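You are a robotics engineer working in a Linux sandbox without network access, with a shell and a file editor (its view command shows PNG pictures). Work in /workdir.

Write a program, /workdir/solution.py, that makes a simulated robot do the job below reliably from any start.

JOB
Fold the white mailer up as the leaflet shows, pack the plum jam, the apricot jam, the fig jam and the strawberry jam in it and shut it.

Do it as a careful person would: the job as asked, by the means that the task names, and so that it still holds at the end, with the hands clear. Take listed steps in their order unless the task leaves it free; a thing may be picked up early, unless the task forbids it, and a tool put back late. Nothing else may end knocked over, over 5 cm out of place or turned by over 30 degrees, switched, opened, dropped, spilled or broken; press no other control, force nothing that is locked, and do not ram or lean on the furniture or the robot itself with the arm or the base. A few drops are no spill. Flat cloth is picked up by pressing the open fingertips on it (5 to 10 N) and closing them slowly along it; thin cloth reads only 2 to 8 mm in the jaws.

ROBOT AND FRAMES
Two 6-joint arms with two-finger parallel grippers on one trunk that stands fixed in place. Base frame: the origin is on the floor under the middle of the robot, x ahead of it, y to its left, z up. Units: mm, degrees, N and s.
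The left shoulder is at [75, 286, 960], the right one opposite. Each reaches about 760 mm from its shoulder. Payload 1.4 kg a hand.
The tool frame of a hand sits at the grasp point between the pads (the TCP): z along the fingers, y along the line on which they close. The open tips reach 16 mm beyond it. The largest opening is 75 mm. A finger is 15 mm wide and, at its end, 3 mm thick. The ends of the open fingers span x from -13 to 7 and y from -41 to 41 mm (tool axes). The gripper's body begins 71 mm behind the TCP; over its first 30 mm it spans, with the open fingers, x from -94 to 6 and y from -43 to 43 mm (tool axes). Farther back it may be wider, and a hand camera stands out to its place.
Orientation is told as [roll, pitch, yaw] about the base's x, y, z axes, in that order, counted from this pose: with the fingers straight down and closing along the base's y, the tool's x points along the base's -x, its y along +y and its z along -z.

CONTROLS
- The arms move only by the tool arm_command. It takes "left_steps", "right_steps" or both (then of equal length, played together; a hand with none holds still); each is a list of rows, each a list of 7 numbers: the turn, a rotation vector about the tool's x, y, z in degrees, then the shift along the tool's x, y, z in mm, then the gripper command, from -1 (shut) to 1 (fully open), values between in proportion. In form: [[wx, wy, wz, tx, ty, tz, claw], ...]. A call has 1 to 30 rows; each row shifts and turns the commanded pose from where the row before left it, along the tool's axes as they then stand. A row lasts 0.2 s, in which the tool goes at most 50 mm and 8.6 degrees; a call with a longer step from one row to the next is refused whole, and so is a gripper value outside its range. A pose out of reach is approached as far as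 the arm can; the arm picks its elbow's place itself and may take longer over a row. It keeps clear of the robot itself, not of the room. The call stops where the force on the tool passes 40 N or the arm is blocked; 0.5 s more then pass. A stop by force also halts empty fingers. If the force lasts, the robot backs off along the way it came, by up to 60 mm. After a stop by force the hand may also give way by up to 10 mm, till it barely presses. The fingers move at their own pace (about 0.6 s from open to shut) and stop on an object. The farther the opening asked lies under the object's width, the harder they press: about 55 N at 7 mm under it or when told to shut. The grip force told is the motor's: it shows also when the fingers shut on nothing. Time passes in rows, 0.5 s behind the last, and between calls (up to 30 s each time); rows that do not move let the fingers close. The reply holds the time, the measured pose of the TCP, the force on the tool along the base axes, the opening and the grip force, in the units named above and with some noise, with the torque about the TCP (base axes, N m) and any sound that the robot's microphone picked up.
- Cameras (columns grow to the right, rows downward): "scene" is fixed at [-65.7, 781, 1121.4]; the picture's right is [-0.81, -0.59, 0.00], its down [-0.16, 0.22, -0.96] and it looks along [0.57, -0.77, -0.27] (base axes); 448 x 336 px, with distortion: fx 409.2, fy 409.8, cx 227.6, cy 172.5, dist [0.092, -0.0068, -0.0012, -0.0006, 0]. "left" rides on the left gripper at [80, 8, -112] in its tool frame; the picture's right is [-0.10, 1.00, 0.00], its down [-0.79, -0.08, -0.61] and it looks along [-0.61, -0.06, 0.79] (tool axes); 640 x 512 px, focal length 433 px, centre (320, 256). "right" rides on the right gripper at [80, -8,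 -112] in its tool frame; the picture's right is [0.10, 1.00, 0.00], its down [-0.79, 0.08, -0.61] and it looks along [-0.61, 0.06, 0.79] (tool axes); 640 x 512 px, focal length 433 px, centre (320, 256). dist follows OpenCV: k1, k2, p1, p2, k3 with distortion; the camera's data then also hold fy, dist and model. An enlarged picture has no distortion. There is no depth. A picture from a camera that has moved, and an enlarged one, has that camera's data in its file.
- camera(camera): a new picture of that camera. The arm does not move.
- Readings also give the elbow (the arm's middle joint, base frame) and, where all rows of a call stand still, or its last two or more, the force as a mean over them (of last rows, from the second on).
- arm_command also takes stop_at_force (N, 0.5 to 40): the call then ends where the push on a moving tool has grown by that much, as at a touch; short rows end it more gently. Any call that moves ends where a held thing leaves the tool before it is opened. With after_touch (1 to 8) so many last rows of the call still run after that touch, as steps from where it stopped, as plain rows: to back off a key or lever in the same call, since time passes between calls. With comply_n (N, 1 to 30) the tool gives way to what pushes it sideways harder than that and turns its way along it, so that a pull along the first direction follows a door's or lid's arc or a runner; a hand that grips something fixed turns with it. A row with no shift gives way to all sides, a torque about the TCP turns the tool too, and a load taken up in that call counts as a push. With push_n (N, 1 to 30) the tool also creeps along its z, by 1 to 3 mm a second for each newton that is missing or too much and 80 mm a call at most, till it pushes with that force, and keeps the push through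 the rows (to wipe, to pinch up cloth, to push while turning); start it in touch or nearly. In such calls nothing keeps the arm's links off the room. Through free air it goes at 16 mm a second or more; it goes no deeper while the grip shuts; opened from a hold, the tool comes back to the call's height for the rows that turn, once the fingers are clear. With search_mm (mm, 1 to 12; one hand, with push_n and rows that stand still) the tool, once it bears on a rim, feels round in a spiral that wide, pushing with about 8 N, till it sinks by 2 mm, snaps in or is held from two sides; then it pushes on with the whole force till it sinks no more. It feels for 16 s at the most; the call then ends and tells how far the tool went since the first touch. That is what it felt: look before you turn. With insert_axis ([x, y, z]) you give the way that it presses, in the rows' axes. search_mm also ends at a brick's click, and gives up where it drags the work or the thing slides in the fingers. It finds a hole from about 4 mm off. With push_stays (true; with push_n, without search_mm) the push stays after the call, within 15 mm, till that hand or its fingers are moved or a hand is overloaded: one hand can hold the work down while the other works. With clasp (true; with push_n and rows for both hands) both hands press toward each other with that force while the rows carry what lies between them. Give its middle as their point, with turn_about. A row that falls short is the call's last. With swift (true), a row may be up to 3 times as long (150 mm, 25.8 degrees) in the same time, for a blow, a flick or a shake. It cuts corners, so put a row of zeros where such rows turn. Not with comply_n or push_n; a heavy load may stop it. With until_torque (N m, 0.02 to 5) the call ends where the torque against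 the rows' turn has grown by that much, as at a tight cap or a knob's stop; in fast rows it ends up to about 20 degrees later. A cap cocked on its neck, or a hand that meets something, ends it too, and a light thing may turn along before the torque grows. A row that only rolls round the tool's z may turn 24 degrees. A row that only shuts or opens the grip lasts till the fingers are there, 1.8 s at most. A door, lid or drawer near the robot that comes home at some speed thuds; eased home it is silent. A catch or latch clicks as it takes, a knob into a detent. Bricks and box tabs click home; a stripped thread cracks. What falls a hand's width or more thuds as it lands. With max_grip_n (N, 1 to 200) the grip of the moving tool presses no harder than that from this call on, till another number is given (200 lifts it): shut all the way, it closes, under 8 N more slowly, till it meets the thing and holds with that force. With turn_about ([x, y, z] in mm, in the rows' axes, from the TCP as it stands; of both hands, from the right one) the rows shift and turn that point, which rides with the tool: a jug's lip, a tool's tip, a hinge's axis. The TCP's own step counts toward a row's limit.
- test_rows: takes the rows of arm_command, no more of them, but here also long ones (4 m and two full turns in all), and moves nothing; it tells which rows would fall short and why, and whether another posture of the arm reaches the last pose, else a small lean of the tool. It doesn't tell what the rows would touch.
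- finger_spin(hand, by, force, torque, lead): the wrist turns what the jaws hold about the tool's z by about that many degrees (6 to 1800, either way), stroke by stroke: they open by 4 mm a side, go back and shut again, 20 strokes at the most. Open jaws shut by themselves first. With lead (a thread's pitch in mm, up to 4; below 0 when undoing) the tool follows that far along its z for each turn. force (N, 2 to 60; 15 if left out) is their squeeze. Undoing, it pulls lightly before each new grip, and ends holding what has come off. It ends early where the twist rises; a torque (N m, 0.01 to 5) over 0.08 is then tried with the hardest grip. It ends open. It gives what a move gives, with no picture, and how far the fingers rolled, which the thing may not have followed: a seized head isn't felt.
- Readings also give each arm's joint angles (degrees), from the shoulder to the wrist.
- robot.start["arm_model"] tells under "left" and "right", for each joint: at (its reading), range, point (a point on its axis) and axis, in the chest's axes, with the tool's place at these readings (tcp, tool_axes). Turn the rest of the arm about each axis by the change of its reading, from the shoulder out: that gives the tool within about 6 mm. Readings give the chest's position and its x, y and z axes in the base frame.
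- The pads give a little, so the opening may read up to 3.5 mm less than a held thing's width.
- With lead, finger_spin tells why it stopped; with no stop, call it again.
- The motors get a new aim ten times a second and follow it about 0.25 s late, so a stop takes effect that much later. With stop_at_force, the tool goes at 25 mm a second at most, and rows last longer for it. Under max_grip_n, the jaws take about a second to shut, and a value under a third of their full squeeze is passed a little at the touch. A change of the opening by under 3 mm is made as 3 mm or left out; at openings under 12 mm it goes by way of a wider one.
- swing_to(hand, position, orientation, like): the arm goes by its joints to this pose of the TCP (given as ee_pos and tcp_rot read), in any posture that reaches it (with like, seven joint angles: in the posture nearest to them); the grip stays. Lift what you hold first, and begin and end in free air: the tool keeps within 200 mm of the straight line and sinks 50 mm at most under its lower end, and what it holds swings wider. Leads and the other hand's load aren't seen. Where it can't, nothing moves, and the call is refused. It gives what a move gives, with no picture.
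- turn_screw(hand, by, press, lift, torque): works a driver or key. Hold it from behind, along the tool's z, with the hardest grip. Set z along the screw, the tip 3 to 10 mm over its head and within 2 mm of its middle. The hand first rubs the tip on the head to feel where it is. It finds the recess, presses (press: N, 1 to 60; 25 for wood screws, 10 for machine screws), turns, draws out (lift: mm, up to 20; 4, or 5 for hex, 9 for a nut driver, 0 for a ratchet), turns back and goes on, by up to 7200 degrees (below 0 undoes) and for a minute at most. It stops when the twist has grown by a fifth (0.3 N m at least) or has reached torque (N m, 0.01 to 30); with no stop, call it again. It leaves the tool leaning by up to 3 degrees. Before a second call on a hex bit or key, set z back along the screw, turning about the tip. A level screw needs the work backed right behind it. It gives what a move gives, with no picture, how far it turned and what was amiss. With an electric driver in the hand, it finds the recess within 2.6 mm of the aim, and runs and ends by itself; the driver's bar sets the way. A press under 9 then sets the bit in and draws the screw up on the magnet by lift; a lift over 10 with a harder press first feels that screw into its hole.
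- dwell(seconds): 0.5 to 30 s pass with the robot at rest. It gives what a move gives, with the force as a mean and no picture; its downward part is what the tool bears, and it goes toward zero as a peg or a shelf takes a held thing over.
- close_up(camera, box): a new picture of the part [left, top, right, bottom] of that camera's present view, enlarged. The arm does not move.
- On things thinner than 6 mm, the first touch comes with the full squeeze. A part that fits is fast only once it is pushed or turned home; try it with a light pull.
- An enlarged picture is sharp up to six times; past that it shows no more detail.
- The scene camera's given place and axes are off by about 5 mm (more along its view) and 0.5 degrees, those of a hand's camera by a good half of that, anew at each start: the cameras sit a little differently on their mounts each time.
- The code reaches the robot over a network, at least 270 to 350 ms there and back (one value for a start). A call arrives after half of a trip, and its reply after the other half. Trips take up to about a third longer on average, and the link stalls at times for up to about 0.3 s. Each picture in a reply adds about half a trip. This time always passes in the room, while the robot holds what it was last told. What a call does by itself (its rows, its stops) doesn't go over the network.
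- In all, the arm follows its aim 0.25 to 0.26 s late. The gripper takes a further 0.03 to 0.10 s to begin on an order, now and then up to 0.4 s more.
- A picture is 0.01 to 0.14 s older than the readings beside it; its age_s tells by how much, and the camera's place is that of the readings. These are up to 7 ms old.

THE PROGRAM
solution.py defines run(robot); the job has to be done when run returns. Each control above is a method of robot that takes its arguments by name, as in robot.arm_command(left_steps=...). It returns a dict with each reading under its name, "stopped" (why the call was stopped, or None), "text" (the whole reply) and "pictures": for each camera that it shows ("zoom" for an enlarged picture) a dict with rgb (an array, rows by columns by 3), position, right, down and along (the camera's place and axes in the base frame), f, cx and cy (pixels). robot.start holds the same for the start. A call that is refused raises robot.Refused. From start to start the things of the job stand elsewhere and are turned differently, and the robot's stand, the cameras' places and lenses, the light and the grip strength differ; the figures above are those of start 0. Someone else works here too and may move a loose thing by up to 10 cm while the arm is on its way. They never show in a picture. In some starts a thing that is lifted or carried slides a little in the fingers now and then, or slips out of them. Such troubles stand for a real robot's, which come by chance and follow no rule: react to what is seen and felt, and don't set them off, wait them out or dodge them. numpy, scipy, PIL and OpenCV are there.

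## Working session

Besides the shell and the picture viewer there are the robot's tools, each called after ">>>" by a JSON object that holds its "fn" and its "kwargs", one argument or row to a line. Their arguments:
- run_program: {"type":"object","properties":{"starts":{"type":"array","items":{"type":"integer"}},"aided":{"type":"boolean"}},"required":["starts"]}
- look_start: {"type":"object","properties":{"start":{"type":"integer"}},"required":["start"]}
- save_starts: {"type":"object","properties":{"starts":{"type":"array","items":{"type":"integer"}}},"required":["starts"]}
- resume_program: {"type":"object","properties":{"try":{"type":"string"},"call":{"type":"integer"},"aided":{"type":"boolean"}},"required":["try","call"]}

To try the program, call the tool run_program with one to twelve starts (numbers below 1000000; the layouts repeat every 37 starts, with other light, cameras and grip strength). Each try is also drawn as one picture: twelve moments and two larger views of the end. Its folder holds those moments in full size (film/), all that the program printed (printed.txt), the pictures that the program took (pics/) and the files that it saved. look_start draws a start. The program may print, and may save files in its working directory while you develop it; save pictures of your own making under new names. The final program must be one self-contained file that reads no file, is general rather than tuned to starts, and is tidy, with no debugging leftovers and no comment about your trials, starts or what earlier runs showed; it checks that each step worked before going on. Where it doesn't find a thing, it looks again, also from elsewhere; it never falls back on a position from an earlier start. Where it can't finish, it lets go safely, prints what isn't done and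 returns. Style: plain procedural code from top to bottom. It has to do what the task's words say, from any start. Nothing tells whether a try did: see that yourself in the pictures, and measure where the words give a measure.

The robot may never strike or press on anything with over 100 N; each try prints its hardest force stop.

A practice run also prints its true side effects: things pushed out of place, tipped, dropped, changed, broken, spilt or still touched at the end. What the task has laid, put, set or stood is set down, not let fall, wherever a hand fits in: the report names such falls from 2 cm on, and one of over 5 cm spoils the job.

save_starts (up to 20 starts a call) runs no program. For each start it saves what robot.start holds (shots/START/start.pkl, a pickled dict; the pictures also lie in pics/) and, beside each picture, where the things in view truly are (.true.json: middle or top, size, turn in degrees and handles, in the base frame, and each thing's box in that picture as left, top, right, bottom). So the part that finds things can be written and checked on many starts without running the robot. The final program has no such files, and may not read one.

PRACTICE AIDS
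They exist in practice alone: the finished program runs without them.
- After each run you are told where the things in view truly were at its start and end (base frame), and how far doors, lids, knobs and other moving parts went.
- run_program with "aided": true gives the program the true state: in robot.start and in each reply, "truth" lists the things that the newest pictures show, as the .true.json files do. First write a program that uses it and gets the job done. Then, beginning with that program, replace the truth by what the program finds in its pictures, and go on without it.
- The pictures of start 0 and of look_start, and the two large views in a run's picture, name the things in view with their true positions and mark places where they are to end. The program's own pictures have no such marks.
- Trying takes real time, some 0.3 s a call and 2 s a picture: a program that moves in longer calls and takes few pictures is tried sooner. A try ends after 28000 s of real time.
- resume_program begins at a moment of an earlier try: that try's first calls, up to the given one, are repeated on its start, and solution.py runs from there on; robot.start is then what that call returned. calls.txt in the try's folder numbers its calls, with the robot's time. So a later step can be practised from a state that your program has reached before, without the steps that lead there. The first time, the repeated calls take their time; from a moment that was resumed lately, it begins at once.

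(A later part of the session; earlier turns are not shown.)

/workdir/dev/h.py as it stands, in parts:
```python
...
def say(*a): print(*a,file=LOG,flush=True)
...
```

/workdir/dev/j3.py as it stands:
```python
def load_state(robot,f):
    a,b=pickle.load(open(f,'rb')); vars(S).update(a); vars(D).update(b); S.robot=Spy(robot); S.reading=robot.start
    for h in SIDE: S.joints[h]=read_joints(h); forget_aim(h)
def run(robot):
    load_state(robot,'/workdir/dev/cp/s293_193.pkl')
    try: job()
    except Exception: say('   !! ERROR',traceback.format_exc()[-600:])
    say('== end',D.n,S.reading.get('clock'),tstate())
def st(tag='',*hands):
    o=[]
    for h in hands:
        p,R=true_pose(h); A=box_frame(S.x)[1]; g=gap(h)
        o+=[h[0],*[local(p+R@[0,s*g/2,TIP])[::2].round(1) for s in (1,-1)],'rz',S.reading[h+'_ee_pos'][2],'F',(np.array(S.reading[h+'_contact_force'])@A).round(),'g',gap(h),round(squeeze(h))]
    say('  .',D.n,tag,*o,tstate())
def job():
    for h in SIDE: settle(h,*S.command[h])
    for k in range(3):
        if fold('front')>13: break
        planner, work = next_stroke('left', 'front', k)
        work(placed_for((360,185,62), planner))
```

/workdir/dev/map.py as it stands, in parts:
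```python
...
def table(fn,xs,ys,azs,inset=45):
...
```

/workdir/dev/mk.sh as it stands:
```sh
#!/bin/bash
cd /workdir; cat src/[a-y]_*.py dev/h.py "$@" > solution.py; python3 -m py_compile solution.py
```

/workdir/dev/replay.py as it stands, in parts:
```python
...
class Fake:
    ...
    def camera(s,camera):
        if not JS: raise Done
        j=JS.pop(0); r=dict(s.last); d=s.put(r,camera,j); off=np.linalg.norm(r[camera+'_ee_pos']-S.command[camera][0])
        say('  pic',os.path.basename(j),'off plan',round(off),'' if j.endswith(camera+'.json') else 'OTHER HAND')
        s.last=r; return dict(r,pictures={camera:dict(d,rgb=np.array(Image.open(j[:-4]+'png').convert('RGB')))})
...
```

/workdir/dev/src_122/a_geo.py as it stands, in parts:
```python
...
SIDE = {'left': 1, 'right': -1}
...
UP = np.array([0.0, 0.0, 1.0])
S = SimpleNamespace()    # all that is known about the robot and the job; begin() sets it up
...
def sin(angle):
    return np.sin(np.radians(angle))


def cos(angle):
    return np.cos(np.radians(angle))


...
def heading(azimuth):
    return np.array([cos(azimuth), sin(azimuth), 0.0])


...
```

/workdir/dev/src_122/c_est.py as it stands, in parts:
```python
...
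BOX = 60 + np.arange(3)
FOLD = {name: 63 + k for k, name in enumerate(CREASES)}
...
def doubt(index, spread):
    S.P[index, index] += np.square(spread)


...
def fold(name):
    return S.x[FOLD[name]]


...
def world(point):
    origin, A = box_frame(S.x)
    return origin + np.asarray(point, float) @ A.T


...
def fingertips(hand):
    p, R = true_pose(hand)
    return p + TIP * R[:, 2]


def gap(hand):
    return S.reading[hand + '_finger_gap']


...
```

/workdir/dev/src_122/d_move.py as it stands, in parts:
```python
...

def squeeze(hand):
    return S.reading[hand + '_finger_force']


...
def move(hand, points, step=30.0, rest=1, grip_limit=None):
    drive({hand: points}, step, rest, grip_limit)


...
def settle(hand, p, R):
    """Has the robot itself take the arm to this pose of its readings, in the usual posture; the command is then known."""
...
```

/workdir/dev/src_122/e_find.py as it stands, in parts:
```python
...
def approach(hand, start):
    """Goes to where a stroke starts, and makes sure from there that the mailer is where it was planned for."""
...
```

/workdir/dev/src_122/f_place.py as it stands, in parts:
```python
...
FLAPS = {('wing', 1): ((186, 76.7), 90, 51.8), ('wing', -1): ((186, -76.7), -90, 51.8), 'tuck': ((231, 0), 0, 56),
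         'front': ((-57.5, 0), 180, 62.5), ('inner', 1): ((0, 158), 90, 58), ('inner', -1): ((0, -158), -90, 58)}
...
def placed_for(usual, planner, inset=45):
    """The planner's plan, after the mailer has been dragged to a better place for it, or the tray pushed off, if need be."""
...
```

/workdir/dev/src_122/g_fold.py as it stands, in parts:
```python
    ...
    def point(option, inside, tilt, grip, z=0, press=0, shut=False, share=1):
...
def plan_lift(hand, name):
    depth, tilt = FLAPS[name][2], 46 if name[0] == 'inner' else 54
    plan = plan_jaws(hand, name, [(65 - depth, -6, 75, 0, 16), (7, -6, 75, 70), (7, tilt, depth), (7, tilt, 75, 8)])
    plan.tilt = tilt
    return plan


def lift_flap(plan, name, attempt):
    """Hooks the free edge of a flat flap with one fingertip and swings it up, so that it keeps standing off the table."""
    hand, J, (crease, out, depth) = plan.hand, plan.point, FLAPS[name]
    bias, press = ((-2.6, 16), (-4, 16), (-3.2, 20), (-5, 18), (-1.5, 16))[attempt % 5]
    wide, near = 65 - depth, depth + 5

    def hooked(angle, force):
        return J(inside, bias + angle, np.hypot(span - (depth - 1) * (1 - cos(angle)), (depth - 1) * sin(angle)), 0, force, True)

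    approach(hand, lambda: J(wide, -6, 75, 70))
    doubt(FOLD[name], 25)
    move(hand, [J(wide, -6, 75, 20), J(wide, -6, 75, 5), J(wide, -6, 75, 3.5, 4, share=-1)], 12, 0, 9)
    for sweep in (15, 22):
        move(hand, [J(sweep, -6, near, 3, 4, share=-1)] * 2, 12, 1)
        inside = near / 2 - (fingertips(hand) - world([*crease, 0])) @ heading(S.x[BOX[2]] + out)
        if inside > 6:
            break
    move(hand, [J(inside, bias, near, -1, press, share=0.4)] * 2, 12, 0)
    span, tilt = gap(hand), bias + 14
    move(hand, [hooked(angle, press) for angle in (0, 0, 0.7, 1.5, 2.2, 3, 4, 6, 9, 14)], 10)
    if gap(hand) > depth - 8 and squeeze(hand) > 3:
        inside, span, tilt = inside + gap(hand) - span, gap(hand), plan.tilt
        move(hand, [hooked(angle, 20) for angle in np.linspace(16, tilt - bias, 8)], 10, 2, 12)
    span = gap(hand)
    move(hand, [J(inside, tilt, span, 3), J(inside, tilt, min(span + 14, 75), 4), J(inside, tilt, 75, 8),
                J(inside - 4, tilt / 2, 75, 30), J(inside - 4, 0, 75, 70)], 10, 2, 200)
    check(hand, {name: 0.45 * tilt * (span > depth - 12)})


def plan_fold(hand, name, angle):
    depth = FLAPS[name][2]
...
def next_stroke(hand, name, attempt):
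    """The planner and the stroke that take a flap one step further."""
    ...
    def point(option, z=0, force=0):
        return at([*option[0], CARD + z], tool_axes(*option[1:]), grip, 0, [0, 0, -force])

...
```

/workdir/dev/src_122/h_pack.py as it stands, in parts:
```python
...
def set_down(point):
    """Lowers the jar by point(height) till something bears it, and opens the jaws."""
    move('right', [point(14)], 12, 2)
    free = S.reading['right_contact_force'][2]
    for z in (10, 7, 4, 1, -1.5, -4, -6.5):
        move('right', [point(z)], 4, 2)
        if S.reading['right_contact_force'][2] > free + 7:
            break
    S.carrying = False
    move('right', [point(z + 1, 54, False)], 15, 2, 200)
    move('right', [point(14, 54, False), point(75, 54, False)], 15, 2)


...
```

```bash
cd /workdir && sed -i "s|say('  pic',os.path.basename(j),'off plan',round(off),|S.reading=r; say('  pic',os.path.basename(j),'off plan',round(off),'dz %.1f'%(true_pose(camera)[0]-S.aim[camera].p)[2],'dxy',(true_pose(camera)[0]-S.aim[camera].p)[:2].round(),|" dev/replay.py && MOUNT=/workdir/runs/123_start293 HANDS=left SKIP=1 python3 dev/replay.py runs/122_start293 2>&1 | tail -1; grep "pic .*left\|^==" /tmp/replay/log.txt | awk '/^==/{printf "\n%s %s: ",$2,$4; next}{printf "%s dz%s  ",substr($2,1,3),$7}' | head -40
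```

```text
Stopped because a flap could not be raised. Not done: folding the mailer up, packing the jars, shutting the lid.
006 dz0.2  008 dz0.1  012 dz-1.1  014 dz0.7  017 dz0.4  020 dz1.5  022 dz2.0  025 dz1.2  027 dz0.2  030 dz2.0  055 dz0.7  057 dz0.9  
50 find_jars: 
58 fold_up: 
58 lift_flap: 079 dz3.5  088 dz-1.0  
68 fold_flap: 090 dz3.9  098 dz-0.3  
75 press_flap: 101 dz0.0  106 dz0.8  
81 lift_flap: 108 dz1.2  117 dz1.0  
90 drag: 119 dz-2.2  125 dz-0.4  
97 fold_flap: 127 dz0.6  133 dz0.5  
104 drag: 136 dz-1.7  141 dz-2.1  
111 press_flap: 144 dz-1.1  148 dz-0.1  
117 lift_flap: 151 dz0.1  157 dz3.4  
126 lift_flap: 160 dz0.8  166 dz1.0  
135 lift_flap: 168 dz1.1  176 dz2.2  
144 drag: 178 dz2.4  184 dz0.7  
151 lift_flap: 186 dz0.1  194 dz2.5  
160 lift_flap: 196 dz3.2  204 dz1.8  
169 drag: 206 dz1.8  213 dz2.1  
177 lift_flap: 215 dz-0.0  223 dz1.2  
186 fold_flap: 225 dz-0.8  231 dz2.3  
193 raise_front_wall: 
193 lift_flap: 233 dz2.3  240 dz3.9  
202 lift_flap: 242 dz4.3  248 dz2.0  
211 lift_flap: 250 dz3.8  259 dz2.6  
220 lift_flap: 261 dz4.0  267 dz3.1  
229 lift_flap: 270 dz4.4  276 dz3.0  
238 lift_flap: 278 dz4.1  285 dz3.3  
247 lift_flap: 287 dz3.8  293 dz4.0  
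256 lift_flap: 295 dz3.7  302 dz4.7  
265 lift_flap: 304 dz4.4  310 dz4.0  
274 lift_flap: 312 dz5.1  319 dz3.3  
283 lift_flap: 321 dz4.2  327 dz3.8  
292 lift_flap: 329 dz2.9  335 dz3.4  
301 lift_flap: 338 dz4.3  344 dz4.5  
310 lift_flap: 346 dz5.2  352 dz5.2  
319 lift_flap: 354 dz4.3  361 dz3.9  
328 lift_flap: 363 dz4.1  369 dz2.7  
end None: 
```

```bash
cd /workdir && grep -l "refused" runs/1[01]*/log.txt runs/120*/log.txt | head; cat > dev/dz.py <<'EOF'
import sys,re,glob,numpy as np
for b in sys.argv[1:]:
  for d in sorted(glob.glob(f'/workdir/runs/{b}_start*')):
    o=[]
    for blk in open(d+'/log.txt').read().split('\n== '):
        if 'lift_flap' not in blk.split('\n')[0]: continue
        Z=[re.search(r'\[\s*(\S+)\s+(\S+)\s+(\S+)\] F \[\s*(\S+)\s+(\S+)\s+(\S+)\] g (\S+)',l) for l in blk.split('\n') if l.startswith('  . ')]
        Z=[[float(x) for x in z.groups()] for z in Z]
        pr=[z for z in Z if z[2]<2 and z[6]<72 and z[6]>50]
        k=int(np.argmin([z[2] for z in pr[:3]])) if pr else None
        o.append(f"{Z[0][2]-69:.0f}/{pr[k][2]:.0f}/{pr[k][5]:.0f}" if pr else '?')
    print(d[-3:],' '.join(o))
EOF
python3 dev/dz.py 111 120; sed -n '/^def approach/,/^def check(/p;/^def check(/,/^$/p' src/e_find.py; sed -n 70,84p runs/122_start293/calls.txt
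```

```text
257 0/-2/19 3/-2/20 -2/-3/16 2/-3/15 0/-2/18 -2/-2/18 -1/-1/23
259 2/-4/15 -1/-4/17 2/-3/16 0/-2/15 0/-4/14 0/-3/17 -4/-3/16 2/-2/17
267 4/-3/20 3/-1/16 0/-3/12 2/-2/11 0/-3/14 -2/-3/16 0/-2/19
269 3/-2/20 2/-2/20 3/-2/14 -1/-2/14 1/-3/13 0/-2/16 -3/-2/17 1/-1/6
270 2/-2/20 4/-3/16 -1/-2/12 1/-3/12 0/-2/16 -2/-1/16 1/-1/19
271 2/-1/22 3/-1/20 -1/-1/15 0/-3/16 0/-1/16 1/-1/20 -1/-1/14 1/-1/20
272 2/-3/16 1/-1/18 3/-2/12 1/-2/11 4/-1/13 -2/-1/20
273 3/-3/16 2/-3/17 -3/-2/16 2/-4/13 1/-3/15 -4/-2/16 1/-2/16
274 4/-2/17 5/-2/19 -3/-2/17 2/-2/17 -1/-3/18 -4/-1/22
275 2/-2/23 4/-2/19 -3/-2/14 1/-3/14 1/-3/14 -5/-1/16 1/-1/24 0/-2/23 2/-2/24 0/-2/15 2/-2/20 0/-2/22 0/-3/24 1/-2/27
276 2/-2/21 4/-3/18 2/-3/21 0/-3/14 -1/-3/15 1/-3/12 1/-2/16 -2/-2/14 0/-2/20
277 0/0/24 2/-1/17 -1/-0/27 2/-3/14 0/-1/17 -3/-1/17 0/-1/19 1/-2/22 1/-2/24
278 2/-3/17 -1/-2/14 1/-2/20 -1/-2/13 0/-3/14 -1/-3/17 -1/-1/16 -2/-1/21
279 2/-4/17 4/-3/19 6/-3/18 0/-4/12 1/-2/14 2/-2/13 2/-2/15 -1/-2/16 1/-2/18
280 0/-3/16 1/-3/16 -2/-2/22 -3/-3/17 2/-3/14 1/-2/14 2/-1/17 2/-1/16 2/-2/21 -2/-3/16 0/-2/20 0/-4/20 -1/-3/25 0/-3/15 0/-3/21 -1/-3/21
281 3/-2/20 2/-2/17 1/-4/14 0/-4/11 0/-2/15 -2/-3/16 0/-2/19
282 3/-1/17 0/-2/18 3/-2/18 0/-2/18 1/-3/13 2/-2/16 2/-2/17 0/-2/13 1/-2/18
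283 1/-2/20 1/-1/16 -3/-2/18 0/-2/16 -1/-2/18 -6/-1/18 0/-1/23
284 2/-3/12 3/-2/19 2/-3/19 0/-2/9 -1/-3/10 2/-3/15 2/-1/18 -3/-1/16 -1/-2/23
285 1/-3/15 1/-3/14 3/-2/15 -1/-2/21 2/-2/14 -2/-2/10 -1/-4/13 1/-3/12 1/-3/17
286 6/-1/18 1/-2/21 1/-3/13 2/-3/15 1/-2/17 1/-2/16 0/-3/19
287 4/-3/16 3/-3/13 -1/-2/15 0/-4/13 0/-2/14 1/-3/14 0/-3/18
288 3/-3/15 3/-1/18 -2/-3/12 3/-3/13 1/-2/16 -1/-1/11 1/-1/20
289 5/-3/22 4/-1/18 -1/-2/14 0/-3/12 1/-2/16 0/-2/16 0/-1/23
def check(hand, angles, give_or_take=30):
    """Sees what a stroke has made of these creases, which should now be near these angles."""
    for name, angle in angles.items():
        expect(FOLD[name], angle, give_or_take)
    if not see(look(hand)) or any(spread(name) > 5 for name in angles):
        survey(hand, angles)

def approach(hand, start):
    """Goes to where a stroke starts, and makes sure from there that the mailer is where it was planned for."""
    if OTHER[hand] not in S.holding:
        park(OTHER[hand])
    planned = start()
    go(hand, planned, rest=2)
    if not see(look(hand)):
        survey(hand)
        go(hand, start())
    if np.linalg.norm(start().p - planned.p) > 25:
        raise Upset('the mailer has been moved')


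def locate(targets):
    """Looks for the mailer at these places, whichever way it may lie, and takes the way that two views bear out best."""
    park('right')
    for target in targets:
        views = list(views_of('left', np.array([*target, TABLE]), [(0, 0, 5, 370), (70, 0, 15, 350)]))
        x, P, found = S.x, S.P, [(60, S.x, S.P)]
        for azimuth in range(0, 360 * bool(views), 40):
            S.x, S.P = x.copy(), P.copy()
            expect(BOX, (*target, azimuth), (200, 200, 90))
            if fit_view(views[0], 170, 20) > 0.5 and all(fit_view(view, 40, 8) > 0.5 for view in views[1:]):
                found.append((sum(support(S.x, view) for view in views), S.x, S.P))
        _, S.x, S.P = max(found, key=lambda fit: fit[0])
        if S.x is not x:
            S.x[BOX[2]] = wrapped(S.x[BOX[2]])
            return
    raise Unfinished('the mailer was not found')


def calibrate(hand):
    """Learns the arm's errors by looking at the flat blank in several postures."""
    middle = world([20, 0, 0])
    middle[0] = np.clip(middle[0], 380, 450)
    if hand == 'left':
        postures = [(80, 0, 15, 240), (60, 90, 25, 240), (0, -90, 25, 240), (-80, 0, 10, 260), (-70, -90, 20, 220),
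                    (0, 90, 25, 220), (0, 180, 10, 240), (0, 0, 25, 240)]
    else:
        middle[1] = min(middle[1] - 50, 200)
        postures = [(0, 0, 20, 300), (-90, 0, 30, 240), (-90, 0, 42, 220), (-50, 20, 35, 240), (50, -20, 35, 240),
                    (90, 0, 38, 240)]
    park(OTHER[hand])
    views = [view for view in views_of(hand, middle, postures) if follow(view)]
    if len(views) < 3:
        raise Unfinished(f'the {hand} camera does not show the blank')
    fit_fingertips(views)


def table_edge_in(view):
    """The x of the farthest line across the bare table at which the colour changes for good, or 0 if there is none."""
    xs = np.arange(120.0, S.x[BOX[0]] - 40, 2)
    x, y = np.meshgrid(xs, np.arange(-500.0, 700, 4))
    grid = np.dstack([x, y, np.full_like(x, TABLE)])
    bare = cdist(grid.reshape(-1, 3), card_points(S.x)[::3]).min(axis=1).reshape(x.shape) > 16
    pixels = project(view, camera_pose(S.x, view), grid)
    tones, seen = sample(view.tones, pixels) / [0.35, 0.2], bare & (sample(view.clear, pixels) > 0.99)
    steps = [np.abs(np.roll(tones, k, axis=1) - np.roll(tones, -k, axis=1)).max(axis=2) for k in (2, 4)]
    seen = np.roll(seen, 4, axis=1) & np.roll(seen, -4, axis=1)
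    shares = np.sum(np.clip(np.min(steps, axis=0), 0, 1) * seen, axis=0) / np.maximum(seen.sum(axis=0), 35)
    return xs[4:-4][shares[4:-4] > 0.85].max(initial=0)


def find_table_edge():
    """The x of the table's near edge, looked for on both sides of the blank."""
    edges = []
    for hand, s in SIDE.items():
        park(OTHER[hand])
        for x, yaw in ((230, 90), (310, 70)):
            target = np.array([x, S.x[BOX[1]] + 150 if s > 0 else -130, TABLE])
            edges += map(table_edge_in, views_of(hand, target, [(s * yaw, 0, 5, 320)]))
    return max(edges, default=0) or card_points(S.x)[:, 0].min() + 30


def lid_scores(view, middle, half):
    """A level millimetre grid round a point, and how much each of its places looks like the middle of an even, yellow disc."""
    steps = np.arange(-half - 32.0, half + 33)
    grid = np.stack(np.broadcast_arrays(middle[0] + steps, middle[1] + steps[:, None], middle[2]), axis=2)
    pixels = project(view, camera_pose(S.x, view), grid)
    colours = cv2.GaussianBlur(np.log(sample(view.rgb.astype(np.float32), pixels) + 12), (0, 0), 0.8)
    seen = sample(view.clear, pixels) > 0.99
    dy, dx = np.gradient(colours, axis=(0, 1))
    slope = np.mean((dx + 1j * dy) ** 2, axis=2)
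    edge, yellow = np.abs(slope) / (np.abs(slope) + 0.025 ** 2), colours @ YELLOW
    spokes = np.arange(-30, 31) + 1j * np.arange(-30, 31)[:, None]
    rim, disc, around = np.exp(-(np.abs(spokes) - LID_RADIUS) ** 2), np.abs(spokes) < 16, np.abs(np.abs(spokes) - 26) < 3

    def total(image, weights):
        return cv2.filter2D(np.float32(image * seen), -1, np.float32(weights), borderType=cv2.BORDER_CONSTANT)

    def mean(image, weights):
        return total(image, weights) / np.maximum(total(1, weights), 0.1 * weights.sum())

    roundness = sum(total(edge * wave(k * np.angle(slope)), rim * wave(2 * k * np.angle(spokes)))
                    for k in (1, 2, 3) for wave in (np.cos, np.sin)) / (3 * rim.sum())
    scores = roundness - 0.3 * mean(edge, disc) + np.clip(mean(yellow, disc) - mean(yellow, around), 0, 0.1)
    return grid[32:-32, 32:-32].reshape(-1, 3), scores[32:-32, 32:-32].ravel()


def lids_in(view, middle, half):
    """The middles of the lids of standing jars that a view shows within so far of a place.

    The round corners of the mailer's flaps look a little like lids, and so does the lid's end of a lying jar.
    """
    (places, scores), lids, eye = lid_scores(view, [*middle[:2], JAR_TOP], half + 18), [], camera_pose(S.x, view)[0]
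    while scores.max() > 0.26:
        lid, weak = places[scores.argmax()], scores.max() < 0.4
        scores -= np.interp(np.linalg.norm(places - lid, axis=1), [36, 37, 55, 56], [1, 0.12, 0.12, 0])
        if (np.abs(lid[:2] - middle[:2]).max() > half
                or first_panel(panel_poses(S.x), eye, lid[None] - eye)[0][0] in family('lid')):
            continue
        if not weak or lying_near(view, np.array([*lid[:2], TABLE + 24, 0]), 51, 180)[0] < 0.58:
            lids.append(lid[:2])
    return lids


def lid_near(view, place):
    """The middle of the lid that a close view shows at about this place, or None. Its size there tells its height."""
    rises, found = np.arange(-20.0, 11), []
    for rise in rises:
        places, scores = lid_scores(view, [*place[:2], JAR_TOP + rise], 32)
        found.append([*places[scores.argmax()], scores.max()])
    lids, scores = np.array(found)[:, :3], np.array(found)[:, 3]
    return np.average(lids, axis=0, weights=np.exp(scores / 0.03 - ((rises + 3) / 8) ** 2)) if scores.max() > 0.22 else None


def packed_jars():
    return [world([*seat, 0])[:2] for seat in SEATS if seat not in S.free]


def check_seats():
    """Sees which seats in the mailer are still free."""
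    park('left')
    S.free = SEATS
    for view in islice(views_of('right', world([0, 0, 48]), SURVEY), 3):
        see(view)
        S.free = [seat for seat in S.free if not lids_in(view, world([*seat, 0]), 22)]
        if not S.free:
            return


def find_jars():
    """Looks over the right half of the table till it has seen all the jars standing that are not packed; gives its views."""
    park('left')
    S.jars, views = [], []
    for posture in ((0, 0, 0, 300), (50, 0, 15, 300), (-50, 0, 15, 300), (0, 0, 30, 300)):
        for place in ((500, -200), (450, -320), (500, -70), (600, -200), (420, 20)):
            for view in views_of('right', np.array([*place, JAR_TOP]), [posture]):
                views.append(view)
                for lid in lids_in(view, place, 270):
                    if all(np.linalg.norm(lid - jar) > 32 for jar in S.jars + packed_jars()):
                        S.jars.append(lid)
                if len(S.jars) >= len(S.free):
                    return views
    return views


def find_tray():
    """Finds the middle and the axes of the square tray from the four jars that stand on it."""
    find_jars()
    if len(S.jars) < 4:
        raise Upset('not all the jars were seen')
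    sides = [complex(*(a - b)) for a, b in product(S.jars, S.jars) if 60 < np.linalg.norm(a - b) < 100]
    S.tray = np.array([*np.mean(S.jars, axis=0), TABLE]), rot(np.angle(sum(side ** 4 for side in sides), deg=True) / 4 * UP)


def lying_scores(view, jars, blur):
    """How well a view bears out that a jar lies at each of these places: x, y, z and the azimuth of its lid."""
    camera = camera_pose(S.x, view)
    colours = cv2.GaussianBlur(np.log(view.rgb.astype(np.float32) + 12), (0, 0), 0.9)
    dy, dx = np.gradient(colours, axis=(0, 1))
    slope = np.mean((dx + 1j * dy) ** 2, axis=2)
    slope *= view.clear / (np.abs(slope) + 0.02 ** 2)
    field = cv2.GaussianBlur(np.float32(np.dstack([slope.real, slope.imag, colours @ YELLOW])), (0, 0), blur)
    along, radius, angle, rim = JAR_MARKS.T
    marks, ways = np.c_[along, radius * cos(angle), radius * sin(angle)], np.c_[1 - rim, -rim * sin(angle), rim * cos(angle)]
    bands = [np.c_[np.full(10, height), marks[:10, 1:]] for height in (18, 0, -14)]
    scores = []
    for some in np.array_split(jars, len(jars) // 20000 + 1):
        axis, to_eye = np.c_[cos(some[:, 3]), sin(some[:, 3]), np.zeros(len(some))], camera[0] - some[:, :3]
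        side = np.cross(axis, to_eye)
        side /= np.linalg.norm(side, axis=1)[:, None]
        axes = np.stack([axis, np.cross(side, axis), side], axis=1)
        pixels, ahead, *rings = (project(view, camera, some[:, None, :3] + points @ axes)
                                 for points in (marks, marks + ways, *bands))
        values, way = sample(field, pixels), 2 * np.arctan2(*(ahead - pixels).T[::-1]).T
        edges = -values[..., 0] * np.cos(way) - values[..., 1] * np.sin(way)
        shown = (np.abs(angle) <= 90) | (np.sum(axis * to_eye, axis=1) > 30)[:, None]
        lid, waist, foot = (sample(field, ring)[..., 2].mean(axis=1) for ring in rings)
        scores.append(np.average(edges, axis=1, weights=shown) + np.clip(lid - (waist + foot) / 2, -0.15, 0.15) / 2)
    return np.concatenate(scores)


def lying_near(view, jar, half, turn):
    """The score and the place of the lying jar that fits a view best within so many mm and degrees of this one."""
    stages = [([np.arange(-half, half + 1, 3)] * 2 + [[0], np.arange(-turn, turn + 1, 15)], 2.5)]
    stages += [(np.outer([1, 1, 1.5, 3], step * np.arange(-2, 3)), blur) for step, blur in ((1.5, 1.5), (0.7, 1.0))]
    for steps, blur in stages:
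        jars = jar + np.array(list(product(*steps)))
        scores = lying_scores(view, jars, blur)
        jar = jars[scores.argmax()]
    return scores.max(), jar


def find_fallen_jar(views):
    """The place of a jar that lies on its side. What looks most like one in these views is looked at closely."""
    places = np.array(list(product(np.arange(S.edge, 760, 4), np.arange(-560, 260, 4), [TABLE + 24])))
    places = places[cdist(places[:, :2], [(0, 0), *S.jars, *packed_jars()]).min(axis=1) > 36]
    suspects = []
    for view in views:
        camera = camera_pose(S.x, view)
        seen = (sample(view.clear, project(view, camera, places)) > 0.99) & (np.linalg.norm(places - camera[0], axis=1) < 450)
        jars = np.array([(*place, azimuth) for place in places[seen] for azimuth in range(0, 360, 20)])
        suspects.append(lying_near(view, jars[lying_scores(view, jars, 2.0).argmax()], 0, 0))
    suspects.sort(key=lambda pair: -pair[0])
    suspects = [jar for k, (_, jar) in enumerate(suspects)
                if all(np.linalg.norm((jar - other)[:2]) > 30 for _, other in suspects[:k])]
    for jar in suspects[:4]:
        postures = [(yaw, 0, lean, 210) for lean in (20, 35) for yaw in (0, 60, -60)]
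        fits = [lying_near(view, jar, 30, 180) for view in islice(views_of('right', jar[:3], postures), 3)]
        best, jar = max(fits, key=lambda pair: pair[0], default=(0, jar))
        if best > 0.47 and sum(score > 0.42 and np.abs(wrapped(seen - jar)).max() < 20 for score, seen in fits) >= 2:
            return jar
    raise Unfinished('a jar was not found')


70 188.8 s camera
71 195.1 s arm_command
72 199.2 s arm_command
73 200.4 s arm_command
74 204.5 s arm_command
75 209.1 s arm_command
76 209.4 s camera
77 212.4 s arm_command
78 213.4 s swing_to
79 213.7 s camera
80 218.5 s arm_command
81 223.5 s arm_command
82 228.0 s arm_command
83 228.3 s camera
84 231.5 s arm_command
```

```bash
cd /workdir && python3 - <<'EOF'
s=open('dev/j3.py').read()
s=s[:s.index('def job():')]
open('dev/j3.py','w').write(s)
EOF
cat > dev/j4.py <<'EOF'
def job():
    for h in SIDE: settle(h,*S.command[h])
    S.command['left']=(S.command['left'][0]-3.0*UP,S.command['left'][1])
    for k in (1,2,3):
        if fold('front')>13: break
        planner, work = next_stroke('left', 'front', k)
        work(placed_for((360,185,62), planner))
EOF
dev/mk.sh dev/j3.py dev/j4.py
```

```text
(no output)
```

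>>> {"fn": "resume_program", "kwargs": {
  "try": "122_start293",
  "call": 193,
  "aided": true
}}

```text
start 293: the program ran to its end; ended at 599 s after 28 calls; force stops 0; side effects: none; picture: runs/125_start293/film.png
truly, at the start (base frame, mm): white mailer middle [392.0, 271.0, 771.0], turned -66.0 degrees; plum jam middle [596.0, -119.0, 799.0], turned 125.0 degrees; white mailer inside top [395.0, 273.0, 773.0], turned -66.0 degrees; apricot jam middle [565.0, -46.0, 799.0], turned 101.0 degrees; fig jam middle [492.0, -77.0, 799.0], turned 125.0 degrees; strawberry jam middle [523.0, -150.0, 799.0], turned 101.0 degrees; white mailer front wall middle [310.0, 236.0, 771.0], turned to 0.0 degrees (shut 90.0, open 0.0); white mailer right front ear middle [355.0, 135.0, 771.0], turned to -0.0 degrees (shut 90.0, open 0.0); white mailer right outer wall middle [440.0, 161.0, 771.0], turned to -0.0 degrees (shut 90.0, open 0.0); white mailer right wall top middle [454.0, 129.0, 771.0], turned to -0.0 degrees (shut 90.0, open 0.0); white mailer left front ear middle [267.0, 337.0, 771.0], turned to -0.0 degrees (shut 90.0, open 0.0); white mailer right inner wall middle [467.0, 97.0, 771.0], turned to -0.0 degrees (shut 90.0, open 0.0); white mailer back wall middle [474.0, 306.0, 771.0], turned to -0.0 degrees (shut 90.0, open 0.0); white mailer left outer wall middle [344.0, 381.0, 771.0], turned to -0.0 degrees (shut 90.0, open 0.0); white mailer right back ear middle [516.0, 205.0, 771.0], turned to -0.0 degrees (shut 90.0, open 0.0); white mailer left wall top middle [330.0, 413.0, 771.0], turned to 0.0 degrees (shut 90.0, open 0.0)
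truly, at the end (base frame, mm): white mailer middle [354.0, 213.0, 772.0], turned -26.0 degrees; plum jam middle [598.0, -123.0, 799.0], turned 128.0 degrees; white mailer inside top [356.0, 217.0, 773.0], turned -26.0 degrees; apricot jam middle [564.0, -50.0, 799.0], turned 103.0 degrees; fig jam middle [492.0, -85.0, 799.0], turned 127.0 degrees; strawberry jam middle [526.0, -157.0, 799.0], turned 103.0 degrees; white mailer front wall middle [315.0, 134.0, 775.0], turned to 5.8 degrees (shut 90.0, open 0.0); white mailer right front ear middle [415.0, 86.0, 775.0], turned to 0.7 degrees (shut 90.0, open 0.0); white mailer left front ear middle [217.0, 183.0, 775.0], turned to 0.8 degrees (shut 90.0, open 0.0); white mailer right outer wall middle [462.0, 161.0, 772.0], turned to 0.0 degrees (shut 90.0, open 0.0); white mailer right wall top middle [493.0, 145.0, 772.0], turned to -0.2 degrees (shut 90.0, open 0.0); white mailer left outer wall middle [246.0, 266.0, 772.0], turned to -0.0 degrees (shut 90.0, open 0.0); white mailer right inner wall middle [521.0, 132.0, 787.0], turned to 29.8 degrees (shut 90.0, open 0.0); white mailer back wall middle [393.0, 294.0, 772.0], turned to -0.1 degrees (shut 90.0, open 0.0); white mailer right back ear middle [492.0, 244.0, 772.0], turned to 0.4 degrees (shut 90.0, open 0.0); white mailer left wall top middle [215.0, 281.0, 772.0], turned to -0.0 degrees (shut 90.0, open 0.0)
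truly, parts that move: white mailer front wall turns from 90 (shut) to 0 (open) degrees: 0 at the start, 0 to 16.6 on the way, 5.8 at the end; white mailer right front ear turns from 90 (shut) to 0 (open) degrees: -0 at the start, -0 to 0.8 on the way, 0.7 at the end; white mailer right outer wall turns from 90 (shut) to 0 (open) degrees: -0 at the start, -0 to 0.2 on the way, 0 at the end; white mailer right wall top turns from 90 (shut) to 0 (open) degrees: -0 at the start, -0.2 to -0 on the way, -0.2 at the end; white mailer left front ear turns from 90 (shut) to 0 (open) degrees: -0 at the start, -0 to 0.8 on the way, 0.8 at the end; white mailer right inner wall turns from 90 (shut) to 0 (open) degrees: -0 at the start, -0 to 30.1 on the way, 29.8 at the end; white mailer back wall turns from 90 (shut) to 0 (open) degrees: -0 at the start, -0.5 to -0 on the way, -0.1 at the end; white mailer left outer wall turns from 90 (shut) to 0 (open) degrees: -0 at the start, -0.5 to -0 on the way, -0 at the end
```

```bash
cd /workdir && cut -c1-170 runs/125_start293/log.txt | sed 's/ iR=30//'
```

```text
== 195 t534 lift_flap l 14 [1, 0] front 1 [352. 177.  61.]
  . 196  l [-55.8  75.6] [-130.5   67.8] rz 862.7 F [-1. -2. -0.] g 75.1 0 B[336. 179.  62.]
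  fit 197 l [0.82]  moved [ 7.  1. -1.] off [12. -7. -1.]
  . 198  l [-55.7   6.6] [-130.3   -1.6] rz 794.2 F [ 0. -0.  1.] g 75.1 0 B[336. 179.  62.]
  . 199  l [-42.8   5.6] [-111.8   -2. ] rz 793.7 F [-0. -2. -0.] g 69.4 0 B[339. 186.  62.]
  . 200  l [-45.3   0.3] [-114.2   -3.4] rz 790.1 F [ 3. -0. 11.] g 69.0 0 B[340. 187.  62.]
  . 201  l [-65.5   0.5] [-91.3   5.1] rz 793.2 F [-0. -2. -0.] g 26.2 0 B[342. 189.  63.]
  . 202  l [-47.6  76.9] [-122.7   76.6] rz 868.4 F [-0. -1. -1.] g 75.1 0 B[343. 193.  63.]
  fit 203 l [0.91]  moved [-15.   0.  -0.] off [11. -8. -1.] front=6~2/0WRONG
== 203 t554 lift_flap l 14 [1, 0] front 2 [354. 185.  62.]
  . 204  l [-54.8  77.1] [-129.4   69. ] rz 865.1 F [ 0.  2. -0.] g 75.1 0 B[343. 193.  63.]
  fit 205 l [0.96]  moved [-1. -0. -0.] off [11. -7. -2.] front=6~1/0WRONG
  . 206  l [-55.6   7.7] [-130.3   -0.5] rz 795.5 F [1. 1. 0.] g 75.1 0 B[343. 193.  63.]
  . 207  l [-41.6   5.9] [-110.2   -1.7] rz 794.1 F [-2. -2. -1.] g 69.0 0 B[347. 201.  64.]
  . 208  l [-44.7  -1.4] [-113.3   -4. ] rz 789.0 F [ 3. -2. 13.] g 68.7 0 B[348. 202.  64.]
  . 209  l [-51.9  -0.1] [-107.2   10.8] rz 796.0 F [-2. -2.  5.] g 56.4 8 front=13 B[348. 202.  64.]
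  . 210  l [-53.2   0.4] [-53.2   0.4] rz 788.2 F [-2.  1.  4.] g 0.0 42 front=4 B[349. 202.  64.]
  . 212  l [-58.5  76. ] [-133.3   75.7] rz 868.0 F [-1. -2.  0.] g 74.8 0 front=4 B[349. 202.  64.]
  fit 213 l [0.91]  moved [-11.   2.  -0.] off [10. -8. -2.] front=10~2/4
== 213 t580 lift_flap l 14 [1, 0] front 3 [359. 194.  62.]
  . 214  l [-55.3  76.9] [-129.6   68.8] rz 865.1 F [ 0.  3. -0.] g 74.8 0 front=4 B[349. 202.  64.]
  fit 215 l [0.98]  moved [-1. -0. -0.] off [10. -8. -2.]
  . 216  l [-55.9   7.9] [-130.3   -0.3] rz 796.0 F [-0. -0.  1.] g 74.8 0 front=4 B[349. 202.  64.]
  . 217  l [-42.1   5.2] [-109.7   -2.5] rz 793.6 F [-1. -2. -1.] g 68.0 0 front=4 B[352. 211.  64.]
  . 218  l [-44.9  -0.1] [-112.4   -4.7] rz 789.7 F [ 3. -1. 18.] g 67.7 0 front=4 B[353. 211.  64.]
  . 219  l [-53.3   0.3] [-106.2    9.5] rz 796.1 F [-1. -1.  6.] g 53.7 7 front=17 B[354. 212.  64.]
  . 220  l [-46.3  76.9] [-121.1   76.6] rz 868.9 F [-0. -1. -2.] g 74.8 0 front=6 B[354. 213.  64.]
  fit 221 l [0.92]  moved [-13.   1.   0.] off [11. -8. -1.] front=13~2/6WRONG
== end 221 598.0 front=6 B[354. 213.  64.]
```

```bash
cd /workdir && cat > dev/lifts2.py <<'EOF'
import sys,re,glob,collections,numpy as np
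DEP=dict(front=62.5,tuck=56,wL=51.8,wR=51.8,iL=58,iR=58)
R=collections.defaultdict(list)
for b in sys.argv[1:]:
  for d in sorted(glob.glob(f'/workdir/runs/{b}_start*')):
    for blk in open(d+'/log.txt').read().split('\n== '):
        m=re.search(r'lift_flap (\w) (-?\d+) (\[.*?\]) (\w+) (\d+)',blk.split('\n')[0])
        if not m: continue
        nm=m[4]; P=[]
        for l in blk.split('\n'):
            mm=l.startswith('  . ') and re.search(r'[lr] \[\s*(\S+)\s+(\S+)\s+(\S+)\] F \[\s*(\S+)\s+(\S+)\s+(\S+)\] g (\S+) (\d+)',l)
            if mm: a=re.search(r' '+nm+r'=(-?\d+)',l); P.append([float(x) for x in mm.groups()]+[int(a[1]) if a else 0])
        if not P: continue
        P=np.array(P); ok=P[-1,8]>=13 or P[:,8].max()>40
        low=P[P[:,2]<40]; k=np.argmax((low[1:,2]-low[:-1,2]>3.5)&(low[:-1,6]<73))+1 if len(low)>2 else None
        if k: R[nm[0],int(m[5])>0,bool(ok)].append(f"{low[k,6]-DEP[nm]:.0f}"+('' if low[k,7]>3 else 'x'))
for k in sorted(R): print(k[0],'later' if k[1] else 'first','OK' if k[2] else '--',len(R[k]),' '.join(f'{g}:{n}' for g,n in sorted(collections.Counter(R[k]).items(),key=lambda p:float(p[0].rstrip('x')))))
EOF
python3 dev/lifts2.py 109 111 120
```

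```text
f first -- 34 -16x:1 -13x:2 -12x:2 -10x:3 -6x:1 1:3 2:1 4:20 5:1
f first OK 2 -3:1 2:1
f later -- 14 -21x:1 -13x:2 -12x:1 -10x:1 -8:2 -8x:1 -6:1 -5:1 2:1 4:2 5:1
f later OK 34 -5:3 -4:11 -3:13 -2:5 -1:2
i first -- 2 -33x:1 3:1
i first OK 70 -4:2 -3:3 -2:6 -1:3 -0:5 0:10 1:5 2:2 3:21 4:13
i later OK 2 -6:1 -2:1
t first -- 17 -27x:1 -18x:1 -15x:1 -12x:1 -9x:1 1:2 2:6 3:4
t first OK 19 -1:1 -0:1 1:2 2:6 3:9
t later -- 2 -3:1 2:1
t later OK 15 -6:2 -5:1 -4:4 -3:4 -1:1 0:1 2:1 3:1
w first -- 12 -25x:1 -20x:1 -17x:1 -14x:1 -13x:1 -11x:2 -9x:1 -7x:1 3:2 4:1
w first OK 56 -3:2 -2:5 -1:7 0:11 -0:2 1:11 2:3 3:7 4:8
w later OK 16 -5:2 -4:1 -3:3 -2:1 -1:3 0:3 -0:3
```

```bash
cd /workdir && python3 - <<'EOF'
s=open('src/g_fold.py').read()
a=s.index('def lift_flap('); b=s.index('    span, tilt = gap(hand), bias + 14')
new='''def lift_flap(plan, name, attempt):
    """Hooks the free edge of a flat flap with one fingertip and swings it up, so that it keeps standing off the table.

    The hook slips off unless it starts on the table and the other fingertip stays right at the crease.
    """
    hand, (crease, out, depth), sunk = plan.hand, FLAPS[name], 0
    bias, press, spare = ((-3.6, 22, -1), (-4.6, 23, 0), (-3, 22, -1), (-4, 17, 5), (-5.4, 25, 1), (-2.2, 20, -2))[attempt % 6]
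    wide, near = 65 - depth, depth + spare

    def J(inside, tilt, grip, z=0, *more, **named):
        return plan.point(inside, tilt, grip, z - sunk, *more, **named)

    def hooked(angle, force):
        return J(inside, bias + angle, np.hypot(span - (depth - 1) * (1 - cos(angle)), (depth - 1) * sin(angle)), 0, force, True)

    approach(hand, lambda: J(wide, -6, 75, 70))
    doubt(FOLD[name], 25)
    move(hand, [J(wide, -6, 75, 20), J(wide, -6, 75, 14)], 12, 1, 9)
    free = borne(hand)
    for sunk in (0, 2, 4):
        move(hand, [J(wide, -6, 75, 5), J(wide, -6, 75, 3.5, 4, share=-1)][sunk > 0:], 12, 1)
        if borne(hand) > free + 4:
            break
    for sweep in (spare + 10, spare + 17):
        move(hand, [J(sweep, -6, near, 2.4, 4, share=-1)] * 2, 12, 1)
        inside = near / 2 - (fingertips(hand) - world([*crease, 0])) @ heading(S.x[BOX[2]] + out)
        if inside > spare + 1:
            break
    move(hand, [J(inside, bias, near, -1, press, share=0.4)] * 2, 12, 0)
'''
s=s[:a]+new+s[b:]
s=s.replace("move(hand, [hooked(angle, 20) for angle in np.linspace(16","move(hand, [hooked(angle, 22) for angle in np.linspace(16")
open('src/g_fold.py','w').write(s)
s=open('src/d_move.py').read()
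s=s.replace('''def squeeze(hand):''','''def borne(hand):
    """How hard the hand is pushed upward."""
    return S.reading[hand + '_contact_force'][2]


def squeeze(hand):''')
open('src/d_move.py','w').write(s)
s=open('src/h_pack.py').read()
s=s.replace("S.reading['right_contact_force'][2]","borne('right')")
open('src/h_pack.py','w').write(s)
EOF
cat > dev/j4.py <<'EOF'
import os
def skewed(plan,dz,dt):
    P=plan.point
    plan.point=lambda inside,tilt,grip,z=0,*a,**k: P(inside,tilt+dt,grip,z+dz-32*sin(dt),*a,**k)
    return plan
def job():
    L=open('/workdir/dev/cp/queue.txt').read().split('\n'); open('/workdir/dev/cp/queue.txt','w').write('\n'.join(L[1:]))
    dz,dt=map(float,L[0].split()); say('COND',dz,dt)
    for h in SIDE: settle(h,*S.command[h])
    for k in range(3):
        if fold('front')>13: break
        lift_flap(skewed(plan_lift('left','front'),dz,dt),'front',k)
EOF
printf "3 0\n0 0\n0 1.4\n1.5 -1.4\n" > dev/cp/queue.txt; dev/mk.sh dev/j3.py dev/j4.py
```

```text
(no output)
```

>>> {"fn": "resume_program", "kwargs": {
  "try": "122_start293",
  "call": 193,
  "aided": true
}}

```text
start 293: the program ran to its end; ended at 563 s after 13 calls; force stops 0; side effects: none; picture: runs/126_start293/film.png
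truly, at the start (base frame, mm): white mailer middle [392.0, 271.0, 771.0], turned -66.0 degrees; plum jam middle [596.0, -119.0, 799.0], turned 125.0 degrees; white mailer inside top [395.0, 273.0, 773.0], turned -66.0 degrees; apricot jam middle [565.0, -46.0, 799.0], turned 101.0 degrees; fig jam middle [492.0, -77.0, 799.0], turned 125.0 degrees; strawberry jam middle [523.0, -150.0, 799.0], turned 101.0 degrees; white mailer front wall middle [310.0, 236.0, 771.0], turned to 0.0 degrees (shut 90.0, open 0.0); white mailer right front ear middle [355.0, 135.0, 771.0], turned to -0.0 degrees (shut 90.0, open 0.0); white mailer right outer wall middle [440.0, 161.0, 771.0], turned to -0.0 degrees (shut 90.0, open 0.0); white mailer right wall top middle [454.0, 129.0, 771.0], turned to -0.0 degrees (shut 90.0, open 0.0); white mailer left front ear middle [267.0, 337.0, 771.0], turned to -0.0 degrees (shut 90.0, open 0.0); white mailer right inner wall middle [467.0, 97.0, 771.0], turned to -0.0 degrees (shut 90.0, open 0.0); white mailer back wall middle [474.0, 306.0, 771.0], turned to -0.0 degrees (shut 90.0, open 0.0); white mailer left outer wall middle [344.0, 381.0, 771.0], turned to -0.0 degrees (shut 90.0, open 0.0); white mailer right back ear middle [516.0, 205.0, 771.0], turned to -0.0 degrees (shut 90.0, open 0.0); white mailer left wall top middle [330.0, 413.0, 771.0], turned to 0.0 degrees (shut 90.0, open 0.0)
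truly, at the end (base frame, mm): white mailer middle [338.0, 183.0, 772.0], turned -28.0 degrees; plum jam middle [598.0, -123.0, 799.0], turned 128.0 degrees; white mailer inside top [340.0, 187.0, 773.0], turned -28.0 degrees; apricot jam middle [564.0, -50.0, 799.0], turned 103.0 degrees; fig jam middle [492.0, -85.0, 799.0], turned 127.0 degrees; strawberry jam middle [526.0, -157.0, 799.0], turned 103.0 degrees; white mailer front wall middle [298.0, 107.0, 784.0], turned to 24.3 degrees (shut 90.0, open 0.0); white mailer right front ear middle [397.0, 57.0, 784.0], turned to 0.8 degrees (shut 90.0, open 0.0); white mailer left front ear middle [201.0, 160.0, 784.0], turned to 0.8 degrees (shut 90.0, open 0.0); white mailer right outer wall middle [445.0, 128.0, 772.0], turned to 0.0 degrees (shut 90.0, open 0.0); white mailer right wall top middle [475.0, 111.0, 772.0], turned to -0.2 degrees (shut 90.0, open 0.0); white mailer right inner wall middle [502.0, 97.0, 787.0], turned to 30.1 degrees (shut 90.0, open 0.0); white mailer left outer wall middle [232.0, 239.0, 771.0], turned to -0.4 degrees (shut 90.0, open 0.0); white mailer back wall middle [380.0, 262.0, 772.0], turned to -0.2 degrees (shut 90.0, open 0.0); white mailer right back ear middle [477.0, 210.0, 772.0], turned to 0.4 degrees (shut 90.0, open 0.0); white mailer left wall top middle [201.0, 256.0, 771.0], turned to -0.0 degrees (shut 90.0, open 0.0)
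truly, parts that move: white mailer front wall turns from 90 (shut) to 0 (open) degrees: 0 at the start, 0 to 55.3 on the way, 24.3 at the end; white mailer right front ear turns from 90 (shut) to 0 (open) degrees: -0 at the start, -0 to 0.8 on the way, 0.8 at the end; white mailer right outer wall turns from 90 (shut) to 0 (open) degrees: -0 at the start, -0 to -0 on the way, 0 at the end; white mailer right wall top turns from 90 (shut) to 0 (open) degrees: -0 at the start, -0.2 to -0 on the way, -0.2 at the end; white mailer left front ear turns from 90 (shut) to 0 (open) degrees: -0 at the start, -0 to 0.8 on the way, 0.8 at the end; white mailer right inner wall turns from 90 (shut) to 0 (open) degrees: -0 at the start, -0 to 30.1 on the way, 30.1 at the end; white mailer back wall turns from 90 (shut) to 0 (open) degrees: -0 at the start, -0.2 to -0 on the way, -0.2 at the end; white mailer left outer wall turns from 90 (shut) to 0 (open) degrees: -0 at the start, -0.6 to -0 on the way, -0.4 at the end
```

```bash
cd /workdir && cut -c1-170 runs/126_start293/log.txt | sed 's/ iR=30//'; cat dev/cp/queue.txt
```

```text
COND 3.0 0.0
== 195 t534 lift_flap l 14 [1, 0] front 0 [352. 177.  61.]
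  . 196  l [-55.9  75.3] [-130.6   67.5] rz 862.4 F [-1. -2. -0.] g 75.1 0 B[336. 179.  62.]
  fit 197 l [0.8]  moved [ 7.  1. -1.] off [12. -7. -1.]
  . 198  l [-55.3  19.4] [-130.    11.7] rz 807.2 F [ 0. -0.  1.] g 75.1 0 B[336. 179.  62.]
  . 199  l [-54.4   5.9] [-129.    -2.5] rz 793.4 F [1. 2. 1.] g 75.1 0 B[336. 179.  62.]
  . 200  l [-54.7   5.5] [-129.    -2.8] rz 793.0 F [ 0. -2.  6.] g 74.8 0 B[336. 179.  62.]
  . 201  l [-54.4   1.9] [-114.7   -3. ] rz 791.1 F [-2. -0.  3.] g 60.5 0 B[338. 183.  62.]
  . 202  l [-58.4  -2. ] [-118.1   -4.4] rz 788.3 F [ 3. -0. 20.] g 59.8 0 B[339. 183.  62.]
  . 203  l [-58.6  -0.8] [-113.8    9.2] rz 794.7 F [-3. -1. 17.] g 56.1 10 front=12 B[339. 183.  62.]
  . 204  l [-54.8   0.3] [-88.8  44.9] rz 809.0 F [ 2. -1. 24.] g 56.1 9 front=55 B[339. 184.  62.]
  . 205  l [-62.8  75.1] [-137.9   75.2] rz 867.1 F [-0.  1. -0.] g 75.1 0 front=24 B[338. 183.  62.]
  fit 206 l [0.95]  moved [-3. -1. -0.] off [ 9. -8. -1.] front=29~1/24
== end 206 562.8 front=24 B[338. 183.  62.]
0 0
0 1.4
1.5 -1.4
```

```bash
cd /workdir && sed -i 's/bias, press, spare = .*/bias, press, spare = ((-3.6, 22, 2), (-4.6, 23, 2), (-3, 22, 0), (-4, 17, 5), (-5.4, 25, 3), (-2.2, 20, 1))[attempt % 6]/' src/g_fold.py && printf "0 0\n0 1.4\n1.5 -1.4\n3 0\n" > dev/cp/queue.txt; dev/mk.sh dev/j3.py dev/j4.py
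```

```text
(no output)
```

>>> {"fn": "resume_program", "kwargs": {
  "try": "122_start293",
  "call": 193,
  "aided": true
}}

```text
start 293: the program ran to its end; ended at 562 s after 12 calls; force stops 0; side effects: none; picture: runs/127_start293/film.png
truly, at the start (base frame, mm): white mailer middle [392.0, 271.0, 771.0], turned -66.0 degrees; plum jam middle [596.0, -119.0, 799.0], turned 125.0 degrees; white mailer inside top [395.0, 273.0, 773.0], turned -66.0 degrees; apricot jam middle [565.0, -46.0, 799.0], turned 101.0 degrees; fig jam middle [492.0, -77.0, 799.0], turned 125.0 degrees; strawberry jam middle [523.0, -150.0, 799.0], turned 101.0 degrees; white mailer front wall middle [310.0, 236.0, 771.0], turned to 0.0 degrees (shut 90.0, open 0.0); white mailer right front ear middle [355.0, 135.0, 771.0], turned to -0.0 degrees (shut 90.0, open 0.0); white mailer right outer wall middle [440.0, 161.0, 771.0], turned to -0.0 degrees (shut 90.0, open 0.0); white mailer right wall top middle [454.0, 129.0, 771.0], turned to -0.0 degrees (shut 90.0, open 0.0); white mailer left front ear middle [267.0, 337.0, 771.0], turned to -0.0 degrees (shut 90.0, open 0.0); white mailer right inner wall middle [467.0, 97.0, 771.0], turned to -0.0 degrees (shut 90.0, open 0.0); white mailer back wall middle [474.0, 306.0, 771.0], turned to -0.0 degrees (shut 90.0, open 0.0); white mailer left outer wall middle [344.0, 381.0, 771.0], turned to -0.0 degrees (shut 90.0, open 0.0); white mailer right back ear middle [516.0, 205.0, 771.0], turned to -0.0 degrees (shut 90.0, open 0.0); white mailer left wall top middle [330.0, 413.0, 771.0], turned to 0.0 degrees (shut 90.0, open 0.0)
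truly, at the end (base frame, mm): white mailer middle [339.0, 183.0, 772.0], turned -28.0 degrees; plum jam middle [598.0, -123.0, 799.0], turned 128.0 degrees; white mailer inside top [341.0, 187.0, 773.0], turned -28.0 degrees; apricot jam middle [564.0, -50.0, 799.0], turned 103.0 degrees; fig jam middle [492.0, -85.0, 799.0], turned 127.0 degrees; strawberry jam middle [526.0, -157.0, 799.0], turned 103.0 degrees; white mailer front wall middle [299.0, 107.0, 784.0], turned to 23.9 degrees (shut 90.0, open 0.0); white mailer right front ear middle [398.0, 57.0, 784.0], turned to 0.8 degrees (shut 90.0, open 0.0); white mailer left front ear middle [202.0, 159.0, 784.0], turned to 0.8 degrees (shut 90.0, open 0.0); white mailer right outer wall middle [445.0, 128.0, 772.0], turned to 0.0 degrees (shut 90.0, open 0.0); white mailer right wall top middle [476.0, 112.0, 772.0], turned to -0.2 degrees (shut 90.0, open 0.0); white mailer left outer wall middle [233.0, 239.0, 771.0], turned to -0.4 degrees (shut 90.0, open 0.0); white mailer right inner wall middle [503.0, 98.0, 787.0], turned to 30.1 degrees (shut 90.0, open 0.0); white mailer back wall middle [380.0, 262.0, 772.0], turned to -0.2 degrees (shut 90.0, open 0.0); white mailer right back ear middle [478.0, 210.0, 772.0], turned to 0.4 degrees (shut 90.0, open 0.0); white mailer left wall top middle [202.0, 255.0, 771.0], turned to -0.0 degrees (shut 90.0, open 0.0)
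truly, parts that move: white mailer front wall turns from 90 (shut) to 0 (open) degrees: 0 at the start, 0 to 55.1 on the way, 23.9 at the end; white mailer right front ear turns from 90 (shut) to 0 (open) degrees: -0 at the start, -0 to 0.8 on the way, 0.8 at the end; white mailer right outer wall turns from 90 (shut) to 0 (open) degrees: -0 at the start, -0 to -0 on the way, 0 at the end; white mailer right wall top turns from 90 (shut) to 0 (open) degrees: -0 at the start, -0.2 to -0 on the way, -0.2 at the end; white mailer left front ear turns from 90 (shut) to 0 (open) degrees: -0 at the start, -0 to 0.8 on the way, 0.8 at the end; white mailer right inner wall turns from 90 (shut) to 0 (open) degrees: -0 at the start, -0 to 30.1 on the way, 30.1 at the end; white mailer back wall turns from 90 (shut) to 0 (open) degrees: -0 at the start, -0.2 to -0 on the way, -0.2 at the end; white mailer left outer wall turns from 90 (shut) to 0 (open) degrees: -0 at the start, -0.6 to -0 on the way, -0.4 at the end
```

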